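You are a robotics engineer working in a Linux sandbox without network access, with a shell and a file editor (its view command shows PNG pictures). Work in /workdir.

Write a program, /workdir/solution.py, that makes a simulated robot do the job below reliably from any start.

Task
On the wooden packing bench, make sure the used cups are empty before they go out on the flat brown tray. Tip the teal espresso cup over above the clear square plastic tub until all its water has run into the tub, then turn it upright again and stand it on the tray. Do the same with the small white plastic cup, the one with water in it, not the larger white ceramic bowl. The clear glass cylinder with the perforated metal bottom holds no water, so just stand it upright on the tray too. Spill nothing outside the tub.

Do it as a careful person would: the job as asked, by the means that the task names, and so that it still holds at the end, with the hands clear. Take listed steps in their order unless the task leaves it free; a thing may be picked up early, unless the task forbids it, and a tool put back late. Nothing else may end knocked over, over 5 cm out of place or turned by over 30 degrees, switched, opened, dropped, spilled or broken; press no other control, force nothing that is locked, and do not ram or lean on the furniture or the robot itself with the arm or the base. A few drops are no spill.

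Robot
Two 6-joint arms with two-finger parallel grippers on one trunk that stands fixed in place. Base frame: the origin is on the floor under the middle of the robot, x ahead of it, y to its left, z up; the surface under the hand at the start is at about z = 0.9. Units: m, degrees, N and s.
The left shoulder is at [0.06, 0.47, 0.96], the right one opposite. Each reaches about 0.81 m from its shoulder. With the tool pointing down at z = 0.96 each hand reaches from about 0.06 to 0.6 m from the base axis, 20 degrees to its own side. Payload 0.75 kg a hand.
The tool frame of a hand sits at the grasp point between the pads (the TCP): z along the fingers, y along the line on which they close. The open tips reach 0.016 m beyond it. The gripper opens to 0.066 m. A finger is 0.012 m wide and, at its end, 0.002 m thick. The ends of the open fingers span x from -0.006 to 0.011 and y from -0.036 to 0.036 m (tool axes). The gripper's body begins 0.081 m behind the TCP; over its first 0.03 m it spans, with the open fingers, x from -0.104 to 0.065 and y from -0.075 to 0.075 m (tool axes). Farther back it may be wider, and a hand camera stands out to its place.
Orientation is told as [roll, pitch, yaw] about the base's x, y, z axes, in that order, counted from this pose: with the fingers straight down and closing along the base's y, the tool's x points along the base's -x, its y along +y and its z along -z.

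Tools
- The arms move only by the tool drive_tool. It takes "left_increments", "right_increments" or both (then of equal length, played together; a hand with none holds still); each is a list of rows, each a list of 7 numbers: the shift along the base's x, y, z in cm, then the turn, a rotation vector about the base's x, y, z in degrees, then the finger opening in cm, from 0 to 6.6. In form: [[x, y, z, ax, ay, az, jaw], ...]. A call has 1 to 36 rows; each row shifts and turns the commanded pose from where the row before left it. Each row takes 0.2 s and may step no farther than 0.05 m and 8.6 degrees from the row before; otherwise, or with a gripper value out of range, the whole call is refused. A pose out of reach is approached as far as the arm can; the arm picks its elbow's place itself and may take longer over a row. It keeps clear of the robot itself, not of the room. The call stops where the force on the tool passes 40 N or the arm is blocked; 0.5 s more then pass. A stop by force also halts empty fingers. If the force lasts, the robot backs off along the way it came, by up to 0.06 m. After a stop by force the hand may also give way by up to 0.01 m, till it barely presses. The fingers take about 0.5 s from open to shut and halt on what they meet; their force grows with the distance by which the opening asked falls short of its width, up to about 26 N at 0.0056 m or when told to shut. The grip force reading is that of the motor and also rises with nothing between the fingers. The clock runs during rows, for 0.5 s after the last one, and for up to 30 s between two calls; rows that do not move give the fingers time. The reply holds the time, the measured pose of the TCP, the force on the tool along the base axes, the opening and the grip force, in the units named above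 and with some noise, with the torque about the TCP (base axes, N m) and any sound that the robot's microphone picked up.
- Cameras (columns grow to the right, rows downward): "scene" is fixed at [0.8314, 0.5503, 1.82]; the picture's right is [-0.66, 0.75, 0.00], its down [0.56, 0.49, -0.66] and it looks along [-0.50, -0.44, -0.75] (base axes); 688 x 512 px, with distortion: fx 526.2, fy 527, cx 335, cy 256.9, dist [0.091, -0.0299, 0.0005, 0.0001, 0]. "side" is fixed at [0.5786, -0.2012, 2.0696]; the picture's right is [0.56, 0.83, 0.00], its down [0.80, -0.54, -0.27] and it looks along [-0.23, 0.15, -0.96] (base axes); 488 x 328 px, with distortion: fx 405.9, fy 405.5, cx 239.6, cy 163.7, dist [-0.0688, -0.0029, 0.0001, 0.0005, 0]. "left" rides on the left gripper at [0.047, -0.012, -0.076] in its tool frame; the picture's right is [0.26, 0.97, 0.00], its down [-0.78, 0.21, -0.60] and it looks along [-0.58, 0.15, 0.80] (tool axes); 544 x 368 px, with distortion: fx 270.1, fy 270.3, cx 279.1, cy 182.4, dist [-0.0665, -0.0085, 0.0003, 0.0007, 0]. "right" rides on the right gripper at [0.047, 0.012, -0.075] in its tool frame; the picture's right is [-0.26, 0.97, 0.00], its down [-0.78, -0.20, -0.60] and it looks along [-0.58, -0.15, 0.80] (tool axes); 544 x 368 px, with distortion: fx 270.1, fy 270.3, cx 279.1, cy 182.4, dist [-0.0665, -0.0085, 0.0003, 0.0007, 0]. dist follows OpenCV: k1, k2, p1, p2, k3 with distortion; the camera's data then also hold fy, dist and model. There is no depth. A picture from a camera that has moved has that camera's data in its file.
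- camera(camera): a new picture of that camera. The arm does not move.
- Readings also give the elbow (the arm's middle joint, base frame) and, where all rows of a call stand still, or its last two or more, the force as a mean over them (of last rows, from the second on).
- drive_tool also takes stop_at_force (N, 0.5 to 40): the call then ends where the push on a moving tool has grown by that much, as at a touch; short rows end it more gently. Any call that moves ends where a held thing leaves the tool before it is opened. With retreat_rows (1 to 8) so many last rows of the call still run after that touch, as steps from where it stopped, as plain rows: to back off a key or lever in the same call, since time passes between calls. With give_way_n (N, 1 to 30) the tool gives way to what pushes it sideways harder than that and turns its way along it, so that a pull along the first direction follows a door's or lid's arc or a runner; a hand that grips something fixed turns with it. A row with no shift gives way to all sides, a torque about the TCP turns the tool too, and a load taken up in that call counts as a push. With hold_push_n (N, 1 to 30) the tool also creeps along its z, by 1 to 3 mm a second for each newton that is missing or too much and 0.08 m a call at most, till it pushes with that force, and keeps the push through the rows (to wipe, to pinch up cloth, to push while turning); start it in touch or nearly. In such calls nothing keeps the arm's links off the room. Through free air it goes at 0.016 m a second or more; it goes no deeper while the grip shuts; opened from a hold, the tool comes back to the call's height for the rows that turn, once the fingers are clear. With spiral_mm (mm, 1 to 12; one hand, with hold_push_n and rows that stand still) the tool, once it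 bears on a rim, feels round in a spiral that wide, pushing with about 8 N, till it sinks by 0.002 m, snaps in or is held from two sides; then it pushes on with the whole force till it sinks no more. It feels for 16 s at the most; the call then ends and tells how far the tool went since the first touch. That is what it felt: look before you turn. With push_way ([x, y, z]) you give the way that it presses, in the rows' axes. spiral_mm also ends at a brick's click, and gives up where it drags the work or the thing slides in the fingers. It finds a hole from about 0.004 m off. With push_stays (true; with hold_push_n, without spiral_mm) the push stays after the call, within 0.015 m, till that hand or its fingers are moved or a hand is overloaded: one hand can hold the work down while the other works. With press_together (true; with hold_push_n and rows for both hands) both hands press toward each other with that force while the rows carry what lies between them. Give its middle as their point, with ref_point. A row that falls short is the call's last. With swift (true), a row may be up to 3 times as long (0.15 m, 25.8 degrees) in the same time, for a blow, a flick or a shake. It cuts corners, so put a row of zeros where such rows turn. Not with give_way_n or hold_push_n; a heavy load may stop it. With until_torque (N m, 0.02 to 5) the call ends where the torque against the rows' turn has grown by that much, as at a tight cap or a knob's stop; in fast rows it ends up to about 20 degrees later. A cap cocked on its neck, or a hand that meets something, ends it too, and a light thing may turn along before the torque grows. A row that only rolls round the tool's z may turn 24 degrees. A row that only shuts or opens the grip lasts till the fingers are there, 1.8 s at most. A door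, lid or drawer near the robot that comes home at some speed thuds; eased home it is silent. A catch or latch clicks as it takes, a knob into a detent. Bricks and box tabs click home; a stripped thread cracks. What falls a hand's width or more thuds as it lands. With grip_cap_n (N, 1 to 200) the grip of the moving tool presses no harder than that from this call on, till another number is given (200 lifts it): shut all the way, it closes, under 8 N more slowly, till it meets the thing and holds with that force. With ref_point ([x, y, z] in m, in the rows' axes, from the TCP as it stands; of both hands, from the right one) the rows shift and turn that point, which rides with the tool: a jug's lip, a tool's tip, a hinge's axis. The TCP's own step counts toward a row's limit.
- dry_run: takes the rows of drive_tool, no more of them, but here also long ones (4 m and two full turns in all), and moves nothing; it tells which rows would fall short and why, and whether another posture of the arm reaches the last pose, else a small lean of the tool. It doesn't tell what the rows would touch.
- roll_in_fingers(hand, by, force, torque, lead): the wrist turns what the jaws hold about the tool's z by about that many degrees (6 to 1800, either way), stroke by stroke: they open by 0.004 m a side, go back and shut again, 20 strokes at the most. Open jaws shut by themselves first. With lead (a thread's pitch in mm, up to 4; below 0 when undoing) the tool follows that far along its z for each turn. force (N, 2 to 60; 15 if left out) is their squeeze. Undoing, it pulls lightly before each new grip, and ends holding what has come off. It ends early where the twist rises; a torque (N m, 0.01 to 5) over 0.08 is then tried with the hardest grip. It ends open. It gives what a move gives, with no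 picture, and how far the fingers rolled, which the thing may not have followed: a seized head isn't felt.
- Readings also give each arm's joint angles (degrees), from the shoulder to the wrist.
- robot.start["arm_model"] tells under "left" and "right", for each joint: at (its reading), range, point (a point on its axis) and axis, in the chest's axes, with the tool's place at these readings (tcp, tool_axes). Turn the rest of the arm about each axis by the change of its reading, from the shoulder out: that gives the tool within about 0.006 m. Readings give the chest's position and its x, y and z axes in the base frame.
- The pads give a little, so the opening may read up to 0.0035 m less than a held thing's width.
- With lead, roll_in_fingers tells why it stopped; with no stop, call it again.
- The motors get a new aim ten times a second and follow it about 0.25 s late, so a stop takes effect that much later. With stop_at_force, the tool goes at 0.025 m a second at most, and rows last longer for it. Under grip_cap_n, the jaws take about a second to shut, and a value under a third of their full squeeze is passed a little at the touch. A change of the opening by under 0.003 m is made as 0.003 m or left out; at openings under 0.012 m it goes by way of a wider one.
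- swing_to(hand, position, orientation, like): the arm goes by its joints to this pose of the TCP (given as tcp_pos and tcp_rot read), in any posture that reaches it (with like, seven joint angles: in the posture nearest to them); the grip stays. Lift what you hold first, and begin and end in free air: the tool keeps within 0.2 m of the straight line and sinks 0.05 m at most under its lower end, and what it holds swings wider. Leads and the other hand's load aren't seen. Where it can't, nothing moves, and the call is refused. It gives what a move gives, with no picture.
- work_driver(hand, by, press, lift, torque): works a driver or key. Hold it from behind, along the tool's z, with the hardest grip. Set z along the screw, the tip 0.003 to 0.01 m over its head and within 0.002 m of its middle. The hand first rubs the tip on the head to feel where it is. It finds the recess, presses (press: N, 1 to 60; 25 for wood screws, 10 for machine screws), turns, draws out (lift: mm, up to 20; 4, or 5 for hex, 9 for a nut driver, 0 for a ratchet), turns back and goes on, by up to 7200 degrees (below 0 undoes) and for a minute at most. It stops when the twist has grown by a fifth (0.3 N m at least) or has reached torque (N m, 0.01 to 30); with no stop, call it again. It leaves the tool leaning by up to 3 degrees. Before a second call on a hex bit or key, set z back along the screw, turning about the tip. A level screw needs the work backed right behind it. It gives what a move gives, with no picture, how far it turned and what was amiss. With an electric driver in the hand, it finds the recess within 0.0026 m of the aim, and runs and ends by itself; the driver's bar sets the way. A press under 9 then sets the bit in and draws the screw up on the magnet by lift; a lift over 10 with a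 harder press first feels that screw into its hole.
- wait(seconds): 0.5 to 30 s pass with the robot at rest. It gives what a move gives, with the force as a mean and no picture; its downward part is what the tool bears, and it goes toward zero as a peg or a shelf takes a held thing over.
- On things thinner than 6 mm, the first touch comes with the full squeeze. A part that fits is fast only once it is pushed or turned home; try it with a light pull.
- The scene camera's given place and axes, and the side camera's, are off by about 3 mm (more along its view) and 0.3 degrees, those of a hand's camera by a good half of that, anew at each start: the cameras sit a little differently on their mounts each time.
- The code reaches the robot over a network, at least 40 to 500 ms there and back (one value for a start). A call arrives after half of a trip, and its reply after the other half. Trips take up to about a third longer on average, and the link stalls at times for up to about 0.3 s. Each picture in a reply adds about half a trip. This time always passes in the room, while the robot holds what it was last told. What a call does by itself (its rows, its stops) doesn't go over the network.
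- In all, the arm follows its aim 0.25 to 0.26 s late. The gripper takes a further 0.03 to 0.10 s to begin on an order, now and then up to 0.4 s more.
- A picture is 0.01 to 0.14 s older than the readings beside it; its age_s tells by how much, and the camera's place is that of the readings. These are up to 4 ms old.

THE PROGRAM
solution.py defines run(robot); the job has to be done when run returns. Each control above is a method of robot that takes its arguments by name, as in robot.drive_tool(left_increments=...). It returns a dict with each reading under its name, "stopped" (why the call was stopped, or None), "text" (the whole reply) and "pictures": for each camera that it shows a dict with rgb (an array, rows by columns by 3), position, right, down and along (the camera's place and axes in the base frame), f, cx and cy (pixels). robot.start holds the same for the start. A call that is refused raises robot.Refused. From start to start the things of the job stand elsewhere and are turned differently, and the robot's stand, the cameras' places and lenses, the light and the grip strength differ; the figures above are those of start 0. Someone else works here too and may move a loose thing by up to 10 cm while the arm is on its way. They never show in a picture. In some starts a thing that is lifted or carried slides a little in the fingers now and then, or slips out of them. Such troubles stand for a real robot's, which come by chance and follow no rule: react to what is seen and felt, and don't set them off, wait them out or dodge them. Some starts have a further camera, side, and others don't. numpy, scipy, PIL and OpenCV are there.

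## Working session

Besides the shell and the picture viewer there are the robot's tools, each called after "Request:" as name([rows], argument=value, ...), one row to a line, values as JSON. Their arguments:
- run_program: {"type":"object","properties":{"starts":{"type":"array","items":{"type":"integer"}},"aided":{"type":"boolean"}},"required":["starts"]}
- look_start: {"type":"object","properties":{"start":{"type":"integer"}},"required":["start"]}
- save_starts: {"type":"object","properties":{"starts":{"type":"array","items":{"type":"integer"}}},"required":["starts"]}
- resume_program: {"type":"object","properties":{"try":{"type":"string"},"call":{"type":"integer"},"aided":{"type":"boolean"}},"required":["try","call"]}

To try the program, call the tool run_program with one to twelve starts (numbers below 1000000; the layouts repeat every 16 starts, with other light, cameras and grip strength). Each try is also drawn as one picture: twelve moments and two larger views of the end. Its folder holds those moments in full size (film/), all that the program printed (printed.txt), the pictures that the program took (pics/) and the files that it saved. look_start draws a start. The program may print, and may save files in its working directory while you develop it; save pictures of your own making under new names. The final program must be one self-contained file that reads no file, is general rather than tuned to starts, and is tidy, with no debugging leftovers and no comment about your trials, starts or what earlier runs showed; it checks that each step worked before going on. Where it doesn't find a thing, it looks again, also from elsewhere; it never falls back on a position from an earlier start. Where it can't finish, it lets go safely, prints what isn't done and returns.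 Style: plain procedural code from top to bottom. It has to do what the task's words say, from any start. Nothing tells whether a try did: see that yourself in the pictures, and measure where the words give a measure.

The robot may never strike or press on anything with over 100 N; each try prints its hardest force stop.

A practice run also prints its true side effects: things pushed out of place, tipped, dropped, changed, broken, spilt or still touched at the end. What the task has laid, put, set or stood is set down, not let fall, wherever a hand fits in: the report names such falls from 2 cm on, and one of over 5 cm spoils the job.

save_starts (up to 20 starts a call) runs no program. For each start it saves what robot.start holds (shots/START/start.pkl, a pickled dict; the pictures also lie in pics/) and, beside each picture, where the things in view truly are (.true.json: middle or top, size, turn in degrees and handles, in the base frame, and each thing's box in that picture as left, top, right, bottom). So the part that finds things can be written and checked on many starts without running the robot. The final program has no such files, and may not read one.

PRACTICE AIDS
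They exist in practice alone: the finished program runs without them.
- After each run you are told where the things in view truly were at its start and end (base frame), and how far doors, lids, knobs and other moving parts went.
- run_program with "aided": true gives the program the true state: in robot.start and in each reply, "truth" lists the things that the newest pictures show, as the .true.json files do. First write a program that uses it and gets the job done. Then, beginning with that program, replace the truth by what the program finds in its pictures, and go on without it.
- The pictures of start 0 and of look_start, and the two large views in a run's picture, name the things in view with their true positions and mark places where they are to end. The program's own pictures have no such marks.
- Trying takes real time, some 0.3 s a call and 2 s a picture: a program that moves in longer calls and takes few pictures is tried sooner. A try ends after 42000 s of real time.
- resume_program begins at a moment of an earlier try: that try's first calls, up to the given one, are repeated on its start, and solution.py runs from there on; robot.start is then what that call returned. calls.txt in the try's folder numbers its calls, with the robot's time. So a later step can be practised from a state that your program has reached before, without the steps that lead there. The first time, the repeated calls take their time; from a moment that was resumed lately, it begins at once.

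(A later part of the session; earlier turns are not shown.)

View /workdir/dev/m1.png

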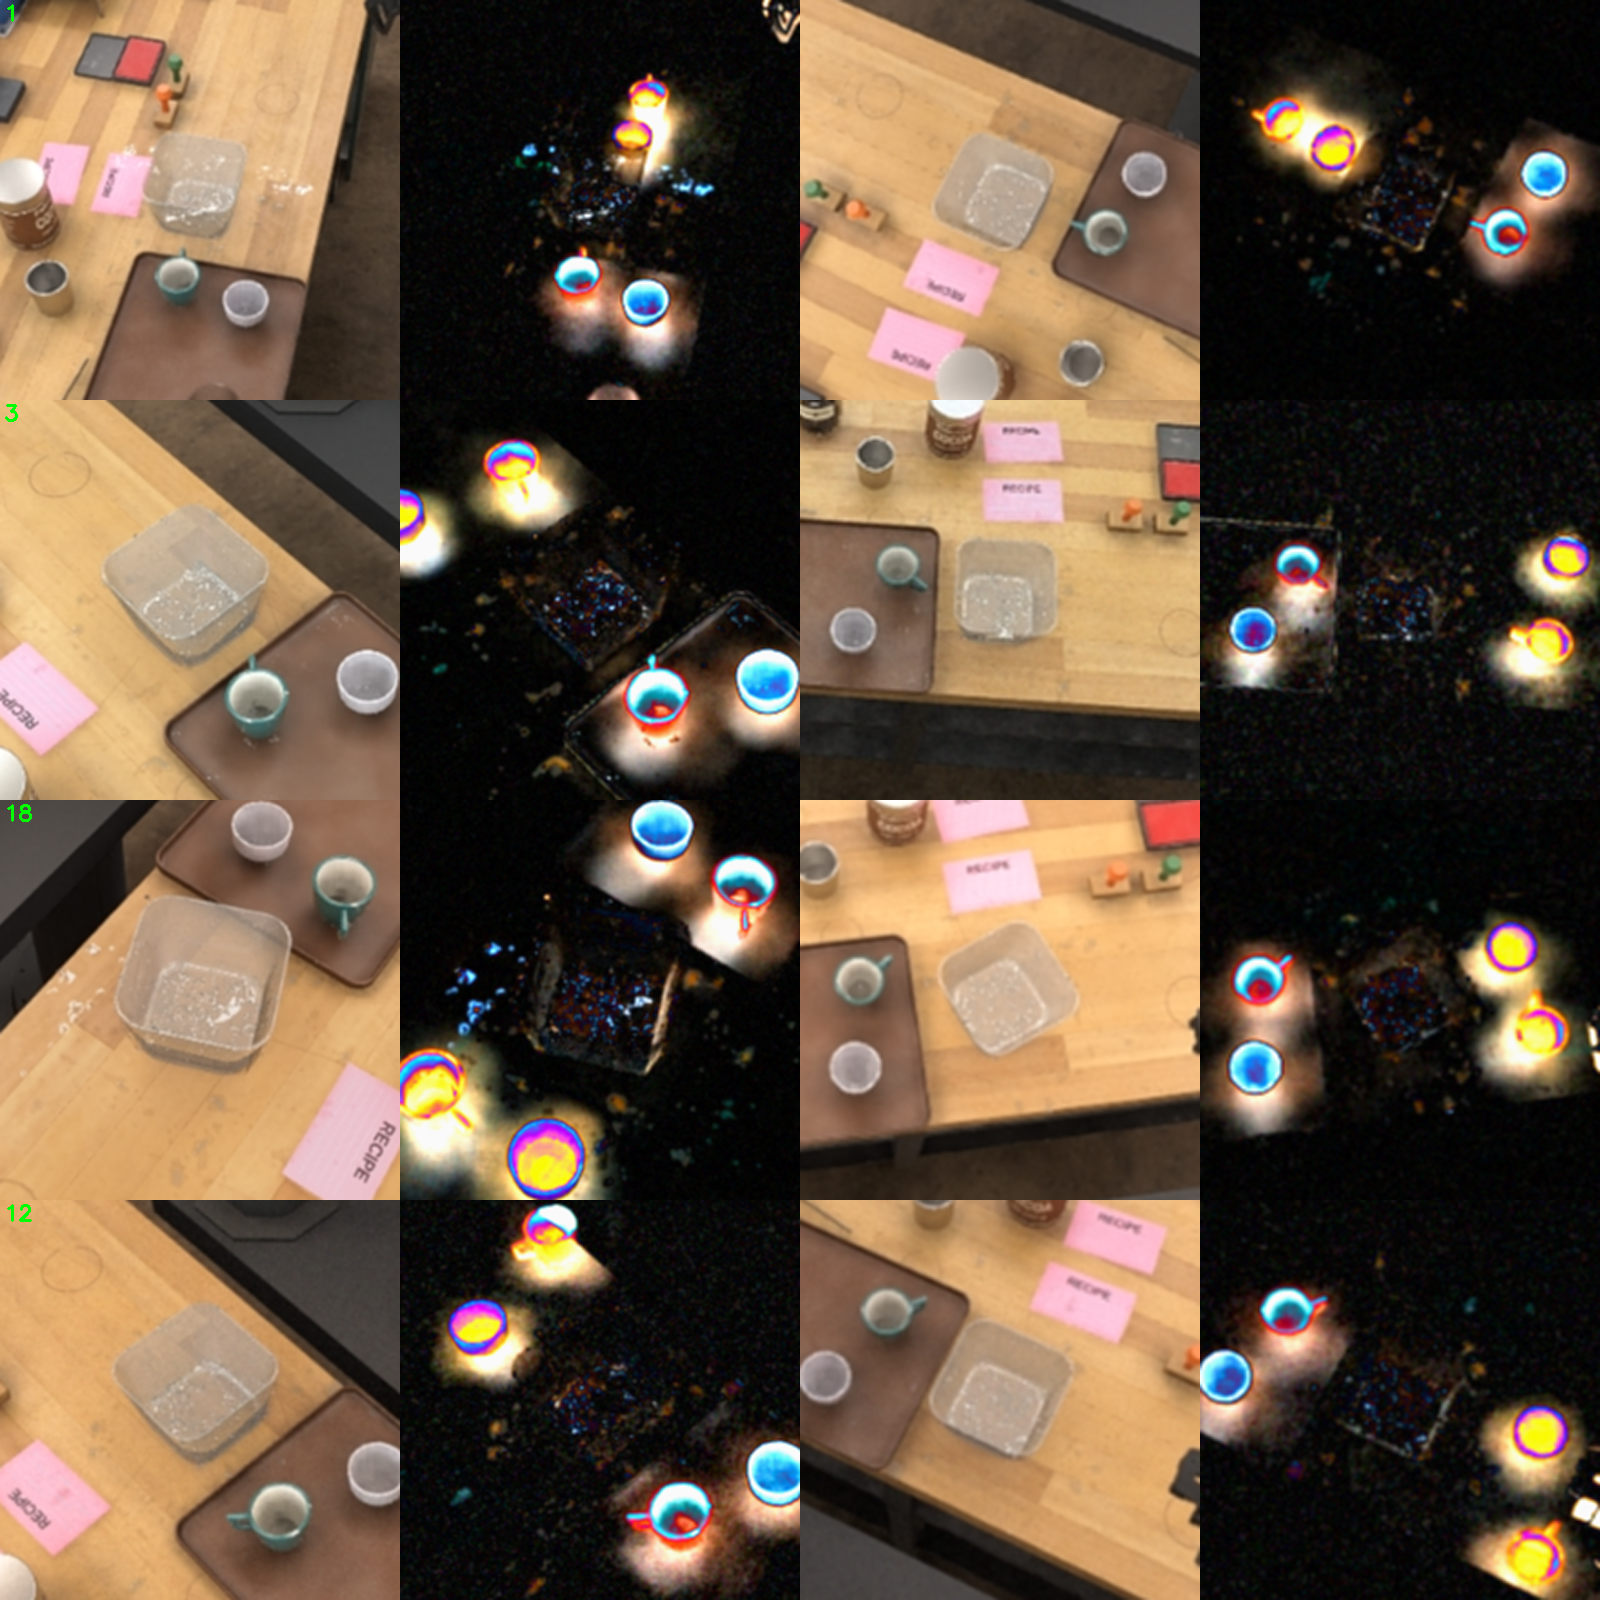

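```bash
cd /workdir; ls; ls dev; wc -l dev/*.py; cat dev/p0_head.py dev/p2_plan.py
```

```text
dev
pics
runs
shots
solution.py
start0
bad.sh
base.py
c.png
c1.png
c2.png
c3.png
c4.png
crops.py
d1.py
data.py
e1.py
e2.py
e3.py
fit.py
geo.py
hc.py
lib0.py
lib1.py
logw.py
looks.py
m1.png
m2.png
m3.png
mk.sh
mock.py
mont.py
mv.py
p0_head.py
p1_see.py
p2_plan.py
p3_move.py
p4_steps.py
pr.py
sn.py
sp.py
summ.py
t1.py
t10.py
t11.py
t2.py
t3.py
t4.py
t5.py
t6.py
t7.py
t8.py
t9.py
tp.py
train.py
vw.py
   44 dev/base.py
   18 dev/crops.py
   63 dev/d1.py
   14 dev/data.py
   21 dev/e1.py
   40 dev/e2.py
   44 dev/e3.py
   31 dev/fit.py
   83 dev/geo.py
   12 dev/hc.py
   14 dev/lib0.py
  452 dev/lib1.py
   49 dev/logw.py
    9 dev/looks.py
   31 dev/mock.py
   12 dev/mont.py
   15 dev/mv.py
   84 dev/p0_head.py
   72 dev/p1_see.py
  193 dev/p2_plan.py
   48 dev/p3_move.py
  167 dev/p4_steps.py
   14 dev/pr.py
   12 dev/sn.py
   15 dev/sp.py
   15 dev/summ.py
    8 dev/t1.py
   17 dev/t10.py
   20 dev/t11.py
   15 dev/t2.py
    4 dev/t3.py
   11 dev/t4.py
   17 dev/t5.py
   24 dev/t6.py
   20 dev/t7.py
   20 dev/t8.py
   24 dev/t9.py
   19 dev/tp.py
   43 dev/train.py
   15 dev/vw.py
 1829 total
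"""Empty two cups into a tub, then stand them and a glass cylinder on a tray.

Poses are 4x4 matrices in the base frame (metres); angles are in degrees. A vessel's
pose sits at the middle of its rim with z along its axis; while it stands, x points
along its handle. The cups are too wide for the jaws, so every vessel is pinched by
its wall.
"""
from itertools import product

import cv2
import numpy as np
from scipy import fft, ndimage
from scipy.spatial.transform import Rotation, Slerp

X, Y, Z = 0, 1, 2
DOWN = np.diag([-1.0, 1.0, -1.0, 1.0])
SHOULDER = {"left": np.array([0.06, 0.47, 0.96]), "right": np.array([0.06, -0.47, 0.96])}
UPPER_ARM, FOREARM, HAND = 0.3058, 0.3, 0.1997

BENCH = 0.9
TUB_TOP, TUB_HALF, TUB_FOOT_HALF, TUB_CORNER = 0.995, 0.073, 0.053, 0.028
TRAY_HALF, TRAY_FLOOR, TRAY_TOP = np.array([0.135, 0.18]), 0.904, 0.916
# Radii, height, the wall's taper, the handle's length and the slants a pinching hand may have.
VESSELS = {
    "espresso cup": dict(rim=0.0305, wall=0.028, foot=0.022, height=0.056, taper=8, handle=0.027, slants=(30, 45)),
    "white cup": dict(rim=0.032, wall=0.031, foot=0.024, height=0.045, taper=0, handle=0, slants=(30, 45)),
    "glass": dict(rim=0.035, wall=0.034, foot=0.035, height=0.085, taper=0, handle=0, slants=(10, 30)),
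}

JAW_WIDE, JAW_AJAR = 0.066, 0.034
# The lip stays as deep in the tub as the hand allows, so that the water does not splash out.
POUR_TILT = [0, 30, 50, 62, 75, 90, 108]
POUR_LIP_Z = [1.0, 0.975, 0.96, 0.956, 0.961, 0.974, 0.99]
# Angles round the rim from the fingers to the lip, and how much higher each must be poured.
LIPS = {120: 0.0, 90: 0.011}
TOO_COSTLY = 40


# ---------------------------------------------------------------- geometry

def shift(x=0.0, y=0.0, z=0.0):
    xyz = np.stack(np.broadcast_arrays(x, y, z), -1)
    out = np.tile(np.eye(4), xyz.shape[:-1] + (1, 1))
    out[..., :3, 3] = xyz
    return out


def turn(axis, degrees):
    angle = np.radians(degrees)
    out = np.tile(np.eye(4), np.shape(angle) + (1, 1))
    i, j = (axis + 1) % 3, (axis + 2) % 3
    out[..., i, i] = out[..., j, j] = np.cos(angle)
    out[..., j, i], out[..., i, j] = np.sin(angle), -np.sin(angle)
    return out


def apply(pose, points):
    """Points (n, 3) given in the frames `pose` (..., 4, 4), as (..., n, 3) outside of them."""
    return points @ np.swapaxes(pose[..., :3, :3], -1, -2) + pose[..., None, :3, 3]


def local(pose, points):
    return (points - pose[:3, 3]) @ pose[:3, :3]


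def circle(radius, z=0.0, count=24):
    angle = np.arange(count) * 2 * np.pi / count
    return np.stack([radius * np.cos(angle), radius * np.sin(angle), np.full(count, z)], -1)


def wrap(degrees):
    return (degrees + 180) % 360 - 180


def bearing(vector):
    return np.degrees(np.arctan2(vector[..., 1], vector[..., 0]))


def box_distance(xy, half, corner):
    """Signed distance from the outline of a rounded rectangle."""
    q = np.abs(xy) - half + corner
    return np.linalg.norm(np.maximum(q, 0), axis=-1) + np.minimum(q.max(-1), 0) - corner


# ---------------------------------------------------------------- planning

def strain(hand, tool):
    """Cost of tool poses that take the arm near a joint limit, full stretch or a singularity."""
    axis = tool[..., :3, Z]
    wrist = tool[..., :3, 3] - HAND * axis - SHOULDER[hand]
    reach = np.linalg.norm(wrist, axis=-1)
    waist = np.arctan2(wrist[..., Y], wrist[..., X])
    cosine = (FOREARM**2 + reach**2 - UPPER_ARM**2) / (2 * FOREARM * reach)
    slope = np.arcsin(wrist[..., Z] / reach) - np.arccos(np.minimum(cosine, 1))
    forearm = np.stack([np.cos(slope) * np.cos(waist), np.cos(slope) * np.sin(waist), np.sin(slope)], -1)
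    sideways = np.stack([-np.sin(waist), np.cos(waist), 0 * waist], -1)
    hinge = np.cross(forearm, axis)
    roll = np.degrees(np.arctan2((axis * sideways).sum(-1), (axis * np.cross(sideways, forearm)).sum(-1)))
    bend = np.degrees(np.arccos(np.clip((forearm * axis).sum(-1), -1, 1)))
    twist = np.degrees(np.arctan2((tool[..., :3, X] * hinge).sum(-1), (tool[..., :3, Y] * hinge).sum(-1)))
    excess = [(reach - 0.52) / 0.03, (reach - 0.57) / 0.005,
              (0.17 - np.linalg.norm(wrist[..., :2], axis=-1)) / 0.04,
              (np.abs(roll) - 120) / 10, (np.abs(twist) - 125) / 9, (bend - 110) / 3.5, (32 - bend) / 7]
    return (np.maximum(excess, 0) ** 2).sum(0)


def hand_balls(jaw):
    """The hand as balls (x, y, z, radius) in the tool frame: fingers, rail, camera, bracket, wrist."""
    balls = [(0, side * jaw / 2, 0.016 - back, 0.003 + 0.4 * back)
             for side in (-1, 1) for back in (0.005, 0.018, 0.032, 0.048, 0.066)]
    balls += [(x, y, -0.095, 0.02) for x in (-0.01, 0.01) for y in (-0.06, -0.03, 0, 0.03, 0.06)]
    balls += [(0.048, 0, -0.087, 0.026), (-0.05, 0, -0.118, 0.028), (-0.092, 0, -0.118, 0.028)]
    balls += [(0, 0, z, 0.04) for z in (-0.135, -0.17, -0.205)]
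    return np.array(balls)


def outline(name):
    """Points on a vessel's rim, foot and handle, in its own frame."""
    v = VESSELS[name]
    handle = [(v["rim"] + v["handle"], 0, -0.008), (v["foot"] + v["handle"], 0, -0.8 * v["height"])]
    return np.vstack([circle(v["rim"], 0, 8), circle(v["foot"], -v["height"], 8), handle])


def loaded_balls(name, hold, jaw=0.004):
    """The hand with a vessel in it; `hold` is the tool's pose in the vessel's frame."""
    points = local(hold, outline(name))
    return np.vstack([hand_balls(jaw), np.column_stack([points, np.full(len(points), 0.002)])])


def clearance(tool, balls, things):
    """Least distance between the balls, riding on each tool pose, and the things."""
    points = apply(tool, balls[:, :3])
    height = points[..., Z]
    nearest = np.full(height.shape, 1.0)
    for name, pose in things.items():
        xy = local(pose, points)[..., :2]
        if name == "tub":
            half = np.interp(height, [BENCH, TUB_TOP], [TUB_FOOT_HALF, TUB_HALF])
            across, top = box_distance(xy, half[..., None], TUB_CORNER), TUB_TOP
        elif name in VESSELS:
            middle = VESSELS[name]["handle"] / 2
            across = np.maximum(np.linalg.norm(xy - [middle, 0], axis=-1) - VESSELS[name]["rim"] - middle, 0)
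            top = pose[Z, 3]
        else:
            continue
        nearest = np.minimum(nearest, np.hypot(across, np.maximum(height - top, 0)))
    return (nearest - balls[:, 3]).min(-1)


def awkwardness(hand, tool, balls, things):
    """Cost of tool poses: the arm's strain and too little room round the hand."""
    return strain(hand, tool) + (np.maximum(0.035 - clearance(tool, balls, things), 0) / 0.008) ** 2


def pinch(name, side, slant, azimuth):
    """The tool's pose in a vessel's frame when it pinches the wall at `azimuth`.

    With side 1 the vessel is on the hand's left, with -1 on its right.
    """
    v = VESSELS[name]
    return (turn(Z, azimuth) @ shift(v["wall"], 0, -0.003) @ turn(Y, v["taper"])
            @ turn(Z, 90 * side) @ turn(Y, -slant) @ DOWN)


def pouring(name, hold, lip, tub, heading, tilt):
    """Tool poses that tip the held cup by `tilt` toward `heading`, in the middle of the tub."""
    side = np.sign(local(hold, np.zeros(3))[Y])
    cup = turn(Y, tilt) @ shift(-VESSELS[name]["rim"]) @ turn(Z, -bearing(hold[:3, 3]) - side * lip)
    points = apply(cup, outline(name))
    middle = (points.min(-2) + points.max(-2)) / 2
    lip_z = np.interp(tilt, POUR_TILT, POUR_LIP_Z) + LIPS[lip]
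    return shift(*tub[:2, 3]) @ turn(Z, heading) @ shift(-middle[..., X], -middle[..., Y], lip_z) @ cup @ hold


def plan_pour(hand, name, hold, lip, things):
    """Cost of the easiest pour, its tool pose at every degree of tilt, and the pose above the tub."""
    headings = np.arange(-180, 180, 7.5)
    tool = pouring(name, hold, lip, things["tub"], headings, np.array(POUR_TILT)[:, None])
    entries = shift(z=TUB_TOP + VESSELS[name]["height"] + 0.035 - POUR_LIP_Z[0] - LIPS[lip]) @ tool[0]
    costs = awkwardness(hand, tool, loaded_balls(name, hold), things)
    swing = wrap(headings[:, None] - headings)
    total, sources = costs[0] + 2 * strain(hand, entries), []
    for cost, step in zip(costs[1:], np.diff(POUR_TILT)):
        through = total + 0.5 * (swing / step) ** 2
        sources.append(through.argmin(1))
        total = through.min(1) + cost
    chosen = [total.argmin()]
    for source in sources[::-1]:
        chosen.insert(0, source[chosen[0]])
    tilts = np.arange(POUR_TILT[-1] + 1)
    heading = np.interp(tilts, POUR_TILT, np.unwrap(headings[chosen], period=360))
    return total.min() / 3, pouring(name, hold, lip, things["tub"], heading, tilts), entries[chosen[0]]


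def plan_stand(hand, name, hold, things, keep_free=()):
    """Cost and tool pose of the best way to stand the held vessel on the tray."""
    v = VESSELS[name]
    room = TRAY_HALF - v["foot"] - 0.024
    grid = np.meshgrid(np.linspace(-room[X], room[X], 13), np.linspace(-room[Y], room[Y], 17))
    xy = np.stack(grid, -1).reshape(-1, 2)
    spots = apply(things["tray"], np.column_stack([xy, 0 * xy[:, 0]]))[:, :2]
    costs = (np.maximum(0.03 - (room - np.abs(xy)), 0) / 0.025) ** 2 @ np.ones(2)
    costs += 8 * np.linalg.norm(spots - SHOULDER[hand][:2], axis=-1)
    for spot in [*keep_free, *(things[key][:2, 3] for key in VESSELS if key in things)]:
        costs += (np.maximum(0.11 - np.linalg.norm(spots - spot, axis=-1), 0) / 0.01) ** 2
    few = costs.argsort()[:90]
    spots, swings = spots[few, None], np.arange(-45, 46, 15)
    headings = bearing(spots - SHOULDER[hand][:2]) + swings - bearing(-hold[:3, X])
    tool = shift(spots[..., X], spots[..., Y], TRAY_FLOOR + v["height"]) @ turn(Z, headings) @ hold
    costs = costs[few, None] + (swings / 60) ** 2 + strain(hand, shift(z=0.025) @ tool)
    costs += awkwardness(hand, tool, loaded_balls(name, hold, JAW_AJAR), things)
    best = np.unravel_index(costs.argmin(), costs.shape)
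    return costs[best], tool[best]


def hand_for(pose):
    return min(SHOULDER, key=lambda hand: np.linalg.norm(pose[:3, 3] - SHOULDER[hand]))


def best_spots(names, things):
    """Where on the empty tray each of these vessels would be stood most easily."""
    fixed = {key: things[key] for key in ("tub", "tray")}
    spots = []
    for name in names:
        hold = pinch(name, 1, VESSELS[name]["slants"][0], 0)
        tool = plan_stand(hand_for(things[name]), name, hold, fixed)[1]
        spots.append((tool @ np.linalg.inv(hold))[:2, 3])
    return spots


def plan_pinch(hand, name, things, full, keep_free):
    """The hold and lip that suit the pick-up and all that follows it; None if it cannot be picked up."""
    others = {key: pose for key, pose in things.items() if key != name}
    azimuths = np.arange(-180, 180, 7.5)
    on_handle = lambda azimuth: (np.maximum(75 - np.abs(wrap(azimuth)), 0) / 10) ** 2 * bool(VESSELS[name]["handle"])
    options = []
    for side, (rank, slant) in product((1, -1), enumerate(VESSELS[name]["slants"])):
        holds = pinch(name, side, slant, azimuths)
        tool = things[name] @ holds
        costs = np.max([awkwardness(hand, tool @ shift(z=-back), hand_balls(JAW_AJAR), others)
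                        for back in (0, 0.04, 0.08)], 0) + strain(hand, shift(z=0.08) @ tool) + on_handle(azimuths)
        costs += (wrap(bearing(-tool[:, :3, X]) - bearing(things[name][:3, 3] - SHOULDER[hand])) / 60) ** 2
        standing = plan_stand(hand, name, holds[costs.argmin()], others, keep_free)[0]
        for lip in LIPS if full else (None,):
            picking = costs + (on_handle(azimuths + side * lip) if full else 0)
            hold = holds[picking.argmin()]
            later = standing + (plan_pour(hand, name, hold, lip, others)[0] + 200 * LIPS[lip] if full else 0)
            if picking.min() < TOO_COSTLY:
                options.append((picking.min() + later + 6 * rank, hold, lip))
    return min(options, key=lambda option: option[0])[1:] if options else None


def plan_route(hand, start, goal, balls, things):
    """Tool poses from start to goal that rise just enough to clear what stands between."""
    t = np.linspace(0, 1, 25)
    lifts = np.arange(0, 0.2, 0.0125)
    spin = Rotation.from_matrix(goal[:3, :3] @ start[:3, :3].T).as_rotvec()
    spins = [spin] if np.linalg.norm(spin) < 1.5 else [spin, spin * (1 - 2 * np.pi / np.linalg.norm(spin))]
    way = goal[:3, 3] - start[:3, 3]
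    options = []
    for spin in spins:
        for bow in (0, -0.2, 0.2, -0.45, 0.45):
            route = np.tile(np.eye(4), (len(t), 1, 1))
            route[:, :3, :3] = Rotation.from_rotvec(t[:, None] * spin).as_matrix() @ start[:3, :3]
            route[:, :3, 3] = start[:3, 3] + np.outer(t, way) + np.outer(bow * np.sin(np.pi * t), [-way[Y], way[X], 0])
            raised = shift(z=lifts)[:, None] @ route
            room = clearance(raised, balls, things)
            wanted = np.minimum(0.038, np.interp(t, [0, 0.15, 0.85, 1], [room[0, 0] - 0.001, 0.1, 0.1, room[0, -1] - 0.001]))
            low = (apply(raised, balls[:, :3])[..., Z] - balls[:, 3]).min(-1) < TRAY_TOP + 0.022
            lift = np.where((room < wanted) | low, lifts[:, None] + lifts[1], 0).max(0)
            height = route[:, Z, 3] + lift
            height = np.minimum(np.maximum.accumulate(height), np.maximum.accumulate(height[::-1])[::-1])
            route[:, Z, 3] = np.maximum(height, ndimage.uniform_filter1d(height, 3))
            options.append((strain(hand, route).max() + 4 * abs(bow) + 20 * lift.max() + np.linalg.norm(spin), route))
    return [*min(options, key=lambda option: option[0])[1], goal]
```

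```bash
cd /workdir; cat dev/p3_move.py dev/logw.py dev/p4_steps.py
```

```text
# ---------------------------------------------------------------- moving

def tool_pose(job, hand):
    pose = shift(*job["reading"][hand + "_tcp_pos"])
    pose[:3, :3] = Rotation.from_euler("xyz", job["reading"][hand + "_tcp_rot"], degrees=True).as_matrix()
    return pose @ DOWN


def drive(job, hand, steps):
    """Play rows of (shift in m, rotation vector in degrees); True if they all ran."""
    rows = [[*(100 * step[:3]), *step[3:], 100 * job["jaw"][hand]] for step in steps]
    for first in range(0, len(rows), 36):
        part = [[float(value) for value in row] for row in rows[first:first + 36]]
        job["reading"] = job["robot"].drive_tool(**{hand + "_increments": part})
        if job["reading"]["stopped"] or "out of reach" in job["reading"]["text"]:
            job["aim"][hand] = tool_pose(job, hand)
            return False
    return True


def follow(job, hand, route, speed, spin):
    """Lead the commanded pose smoothly through `route`, at most `speed` m/s and `spin` degrees/s."""
    route = np.array([job["aim"][hand], *route])
    places, turns = route[:, :3, 3], Rotation.from_matrix(route[:, :3, :3])
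    seconds = np.maximum(np.linalg.norm(np.diff(places, axis=0), axis=1) / speed,
                         np.degrees((turns[1:] * turns[:-1].inv()).magnitude()) / spin)
    clock = np.concatenate([[0], np.cumsum(seconds + 1e-6)])
    ticks = np.linspace(0, clock[-1], int(np.ceil(clock[-1] / 0.2)) + 1)
    ease = 3 if len(ticks) > 3 else 1
    ticks = np.pad(ticks, ease // 2, mode="edge")
    places = np.stack([np.interp(ticks, clock, axis) for axis in places.T], 1)
    places = ndimage.uniform_filter1d(places, ease, axis=0, mode="nearest")
    frames = ndimage.uniform_filter1d(Slerp(clock, turns)(ticks).as_matrix(), ease, axis=0, mode="nearest")
    turns = Rotation.from_matrix(frames)
    job["aim"][hand] = route[-1]
    return drive(job, hand, np.hstack([np.diff(places, axis=0), (turns[1:] * turns[:-1].inv()).as_rotvec(degrees=True)]))


def lag(job, hand):
    """The shift from where the soft arm has come to rest to where it is told to be."""
    return shift(*(job["aim"][hand] - tool_pose(job, hand))[:3, 3])


def set_jaw(job, hand, opening):
    job["jaw"][hand] = opening
    return drive(job, hand, np.zeros((1, 6)))




# ---- development logger
import pickle as _pk, time as _tm, builtins as _bi
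_LF=[]
def print(*a):
    if not _LF: _LF.append(open('log.txt','w'))
    _bi.print(*a,file=_LF[0],flush=True)
np.set_printoptions(precision=4,suppress=True,linewidth=220)
NAMES={'espresso cup':'espresso cup','powder measure':'white cup','scoop cup':'white cup','grounds cylinder':'glass','food tub':'tub','serving tray':'tray'}
def from_truth(ts):
    W={}
    for t in ts:
        n=NAMES.get(t['name'])
        if n in VESSELS: W[n]=shift(*t['centre'][:2],t['foot_top_z'][1])@turn(Z,t['yaw'])@shift(-VESSELS[n]['handle']/2)
        elif n: W[n]=shift(*t['centre'][:2],BENCH)@turn(Z,t['yaw']-(90 if n=='tray' else 0))
    return W
class Log:
    def __init__(s,robot):
        s.r=robot; s.start=robot.start; s.Refused=robot.Refused; s.n=0; s.last=robot.start; s.tag=''; s.seen={}; s.recs=[]; s.extra=None
        s.note(robot.start)
    def note(s,r):
        for t in r.get('truth') or []:
            n=NAMES.get(t['name'])
            if not n: continue
            o=s.seen.get(n)
            if o and (np.linalg.norm(np.subtract(o['centre'],t['centre']))>.002 or abs(o['yaw']-t['yaw'])>3): print('      truth',n,t['centre'],t['yaw'],t['tilt'],t['foot_top_z'])
            s.seen[n]=t
    def show(s,r,h,what):
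        s.n+=1; s.last=r
        print(s.n,s.tag,what,'t',r['time_s'],h,r[h+'_tcp_pos'],r[h+'_tcp_rot'],'F',r[h+'_contact_force'],'gap',r[h+'_finger_gap'],r[h+'_gripper_force'],r[h+'_joint angles'],r['stopped'] or '',[l for l in r['text'].split('\n') if l and not l.startswith(('left_','right_','time','chest','truth','stops so far')) and 'joints allow' not in l] or '')
        s.note(r)
    def drive_tool(s,**k):
        r=s.r.drive_tool(**k); h='left' if 'left_increments' in k else 'right'
        s.show(r,h,'rows%d'%len(k[h+'_increments'])); s.recs.append(dict(tag=s.tag,k=k,r={a:b for a,b in r.items() if a not in('pictures',)})); return r
    def wait(s,**k):
        r=s.r.wait(**k); s.show(r,'right','wait'); return r
    def dry_run(s,**k):
        s.n+=1; return s.r.dry_run(**k)
    def camera(s,camera):
        r=s.r.camera(camera=camera); s.n+=1; s.note(r)
        _pk.dump(dict(cam=camera,tag=s.tag,pic=r['pictures'][camera],truth=r.get('truth'),seen=dict(s.seen),extra=s.extra,r={k:v for k,v in s.last.items() if k not in('pictures','truth')}),open(f"snap_{s.n:03d}_{camera}_{s.tag}.pkl",'wb'))
        return r
    def done(s):
        _pk.dump(s.recs,open('moves.pkl','wb'))
def run(robot):
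    L=Log(robot)
    try: body(L)
    finally: L.done()
def travel(job, hand, goal, balls, things, speed, then=()):
    return follow(job, hand, [*plan_route(hand, job["aim"][hand], goal, balls, things), *then], speed, 40)


def rise(job, hand, height):
    return follow(job, hand, [shift(z=height) @ job["aim"][hand]], 0.1, 20)


def go_home(job, hand):
    job["jaw"][hand] = JAW_AJAR
    return travel(job, hand, job["home"][hand], hand_balls(JAW_AJAR), job["things"], 0.22)


def holding(job, hand):
    return 0.0008 < job["reading"][hand + "_finger_gap"] < 0.009


# ---------------------------------------------------------------- steps

def besides(job, name):
    return {key: pose for key, pose in job["things"].items() if key != name}


def gap_between(pose, other):
    return np.linalg.norm(pose[:2, 3] - other[:2, 3])


def keep_free(job, name):
    return best_spots([key for key in job["waiting"] if key != name and key in job["things"]], job["things"])


def still_there(job, name, hand, limit):
    """Look at a thing afresh and note its place; True if it is within `limit` of where it was."""
    before = job["things"][name]
    job["robot"].tag = name[:3] + job["stage"]
    found = find(job, name, look(job, hand, *job["fixed"]), before)
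    if found is not None:
        job["things"][name] = found
    return found is not None and gap_between(found, before) < limit


def close_in(job, hand, name, hold):
    """Bring the open fingers astride the wall in stages, looking at each; False if the vessel moved."""
    things = job["things"]
    job["jaw"][hand] = JAW_WIDE
    if not travel(job, hand, things[name] @ hold @ shift(0.005, 0, -0.08), hand_balls(JAW_WIDE), things, 0.2):
        return False
    job["stage"] = "far"
    if not still_there(job, name, hand, 0.025):
        return False
    job["jaw"][hand] = JAW_AJAR
    for back in (0.04, 0.0):
        job["stage"] = "near" if back else "at"
        if not (follow(job, hand, [things[name] @ hold @ shift(z=-back)], 0.06, 20) and still_there(job, name, hand, 0.012)):
            rise(job, hand, 0.08 - back)
            return False
    return True


def pick_up(job, name, full):
    """Pinch a vessel and lift it. Returns the hand, the hold and the lip to pour over, or None."""
    for _ in range(5):
        hand = hand_for(job["things"][name])
        plan = plan_pinch(hand, name, job["things"], full, keep_free(job, name))
        if plan is None:
            return None
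        job["robot"].extra = dict(name=name, hold=plan[0], hand=hand)
        if close_in(job, hand, name, plan[0]):
            set_jaw(job, hand, 0)
            if holding(job, hand):
                return hand, *plan
            set_jaw(job, hand, JAW_AJAR)
            rise(job, hand, 0.08)
    return None


def pour(job, name, hand, hold, lip):
    """Empty the held cup into the tub and turn it upright again. True if it was tipped right over."""
    balls = loaded_balls(name, hold)
    for _ in range(4):
        _, path, entry = plan_pour(hand, name, hold, lip, besides(job, name))
        hover = shift(z=-0.023) @ entry
        job["stage"] = "hover"
        ready = travel(job, hand, entry, balls, besides(job, name), 0.15, [hover]) and still_there(job, "tub", hand, 0.015)
        tipped = False
        if ready:
            job["stage"] = "low"
            ready = follow(job, hand, shift(z=0.012) @ path[10:45], 0.07, 30) and still_there(job, "tub", hand, 0.015)
        if ready:
            tipped = follow(job, hand, lag(job, hand) @ path[46:77], 0.05, 11)
            job["robot"].tag = name[:3] + "mid"; look(job, hand, *job["fixed"])
            tipped = tipped and follow(job, hand, lag(job, hand) @ path[78:], 0.05, 14) and drive(job, hand, np.zeros((3, 6)))
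            job["robot"].tag = name[:3] + "end"; look(job, hand, *job["fixed"])
        if not holding(job, hand):
            return False
        tilt = np.degrees(np.arccos((job["aim"][hand] @ np.linalg.inv(hold))[Z, Z]))
        follow(job, hand, [*(shift(z=0.025) @ path[20:max(int(tilt) - 6, 0)][::-1]), entry], 0.1, 35)
        if tipped or not holding(job, hand):
            return tipped
    return False


def stand(job, name, hand, hold):
    """Set the held vessel down on the tray and let go. False if that was not possible."""
    for _ in range(4):
        tool = plan_stand(hand, name, hold, besides(job, name), keep_free(job, name))[1]
        job["stage"] = "above"
        arrived = travel(job, hand, shift(z=0.035) @ tool, loaded_balls(name, hold), besides(job, name), 0.15)
        if not holding(job, hand):
            return False
        if arrived and still_there(job, "tray", hand, 0.012):
            follow(job, hand, [shift(z=-0.004) @ tool], 0.04, 15)
            job["things"][name] = tool @ np.linalg.inv(hold)
            set_jaw(job, hand, JAW_AJAR)
            rise(job, hand, 0.075)
            job["stage"] = "left"
            return still_there(job, name, hand, 0.03)
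    return False


def put_away(job, name):
    full = name != "glass"
    for _ in range(3):
        grip = pick_up(job, name, full)
        if grip is None:
            return False
        hand, hold, lip = grip
        if full and pour(job, name, hand, hold, lip):
            full = False
        if not full and holding(job, hand) and stand(job, name, hand, hold):
            return True
        print("lost", name)
        if holding(job, hand):
            return False
        rise(job, hand, 0.06)
        job["stage"] = "lost"
        still_there(job, name, hand, 1)
        if job["things"][name][Z, Z] < 0.9:
            return False
    return False


def body(robot):
    job = dict(robot=robot, reading=robot.start, jaw=dict.fromkeys(SHOULDER, JAW_WIDE), waiting=list(VESSELS))
    job["home"] = {hand: tool_pose(job, hand) for hand in SHOULDER}
    job["aim"] = dict(job["home"])
    job["fixed"] = [camera for camera in robot.start["pictures"] if camera not in SHOULDER]
    job["things"] = from_truth(robot.seen.values())
    for name in VESSELS:
        done = put_away(job, name)
        _bi.print(name, done)
        job["waiting"].remove(name)
        if name != "espresso cup":
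            go_home(job, "right" if name != "glass" else "left")
    robot.tag = "final"
    look(job, *job["fixed"])


def look(job, *cameras):
    return [job["robot"].camera(camera=camera)["pictures"][camera] for camera in cameras]


def find(job, name, views, before):
    pose = from_truth(job["robot"].seen.values())[name]
    if name in ("white cup", "glass"):
        pose[:3, :3] = before[:3, :3]
    return pose
```

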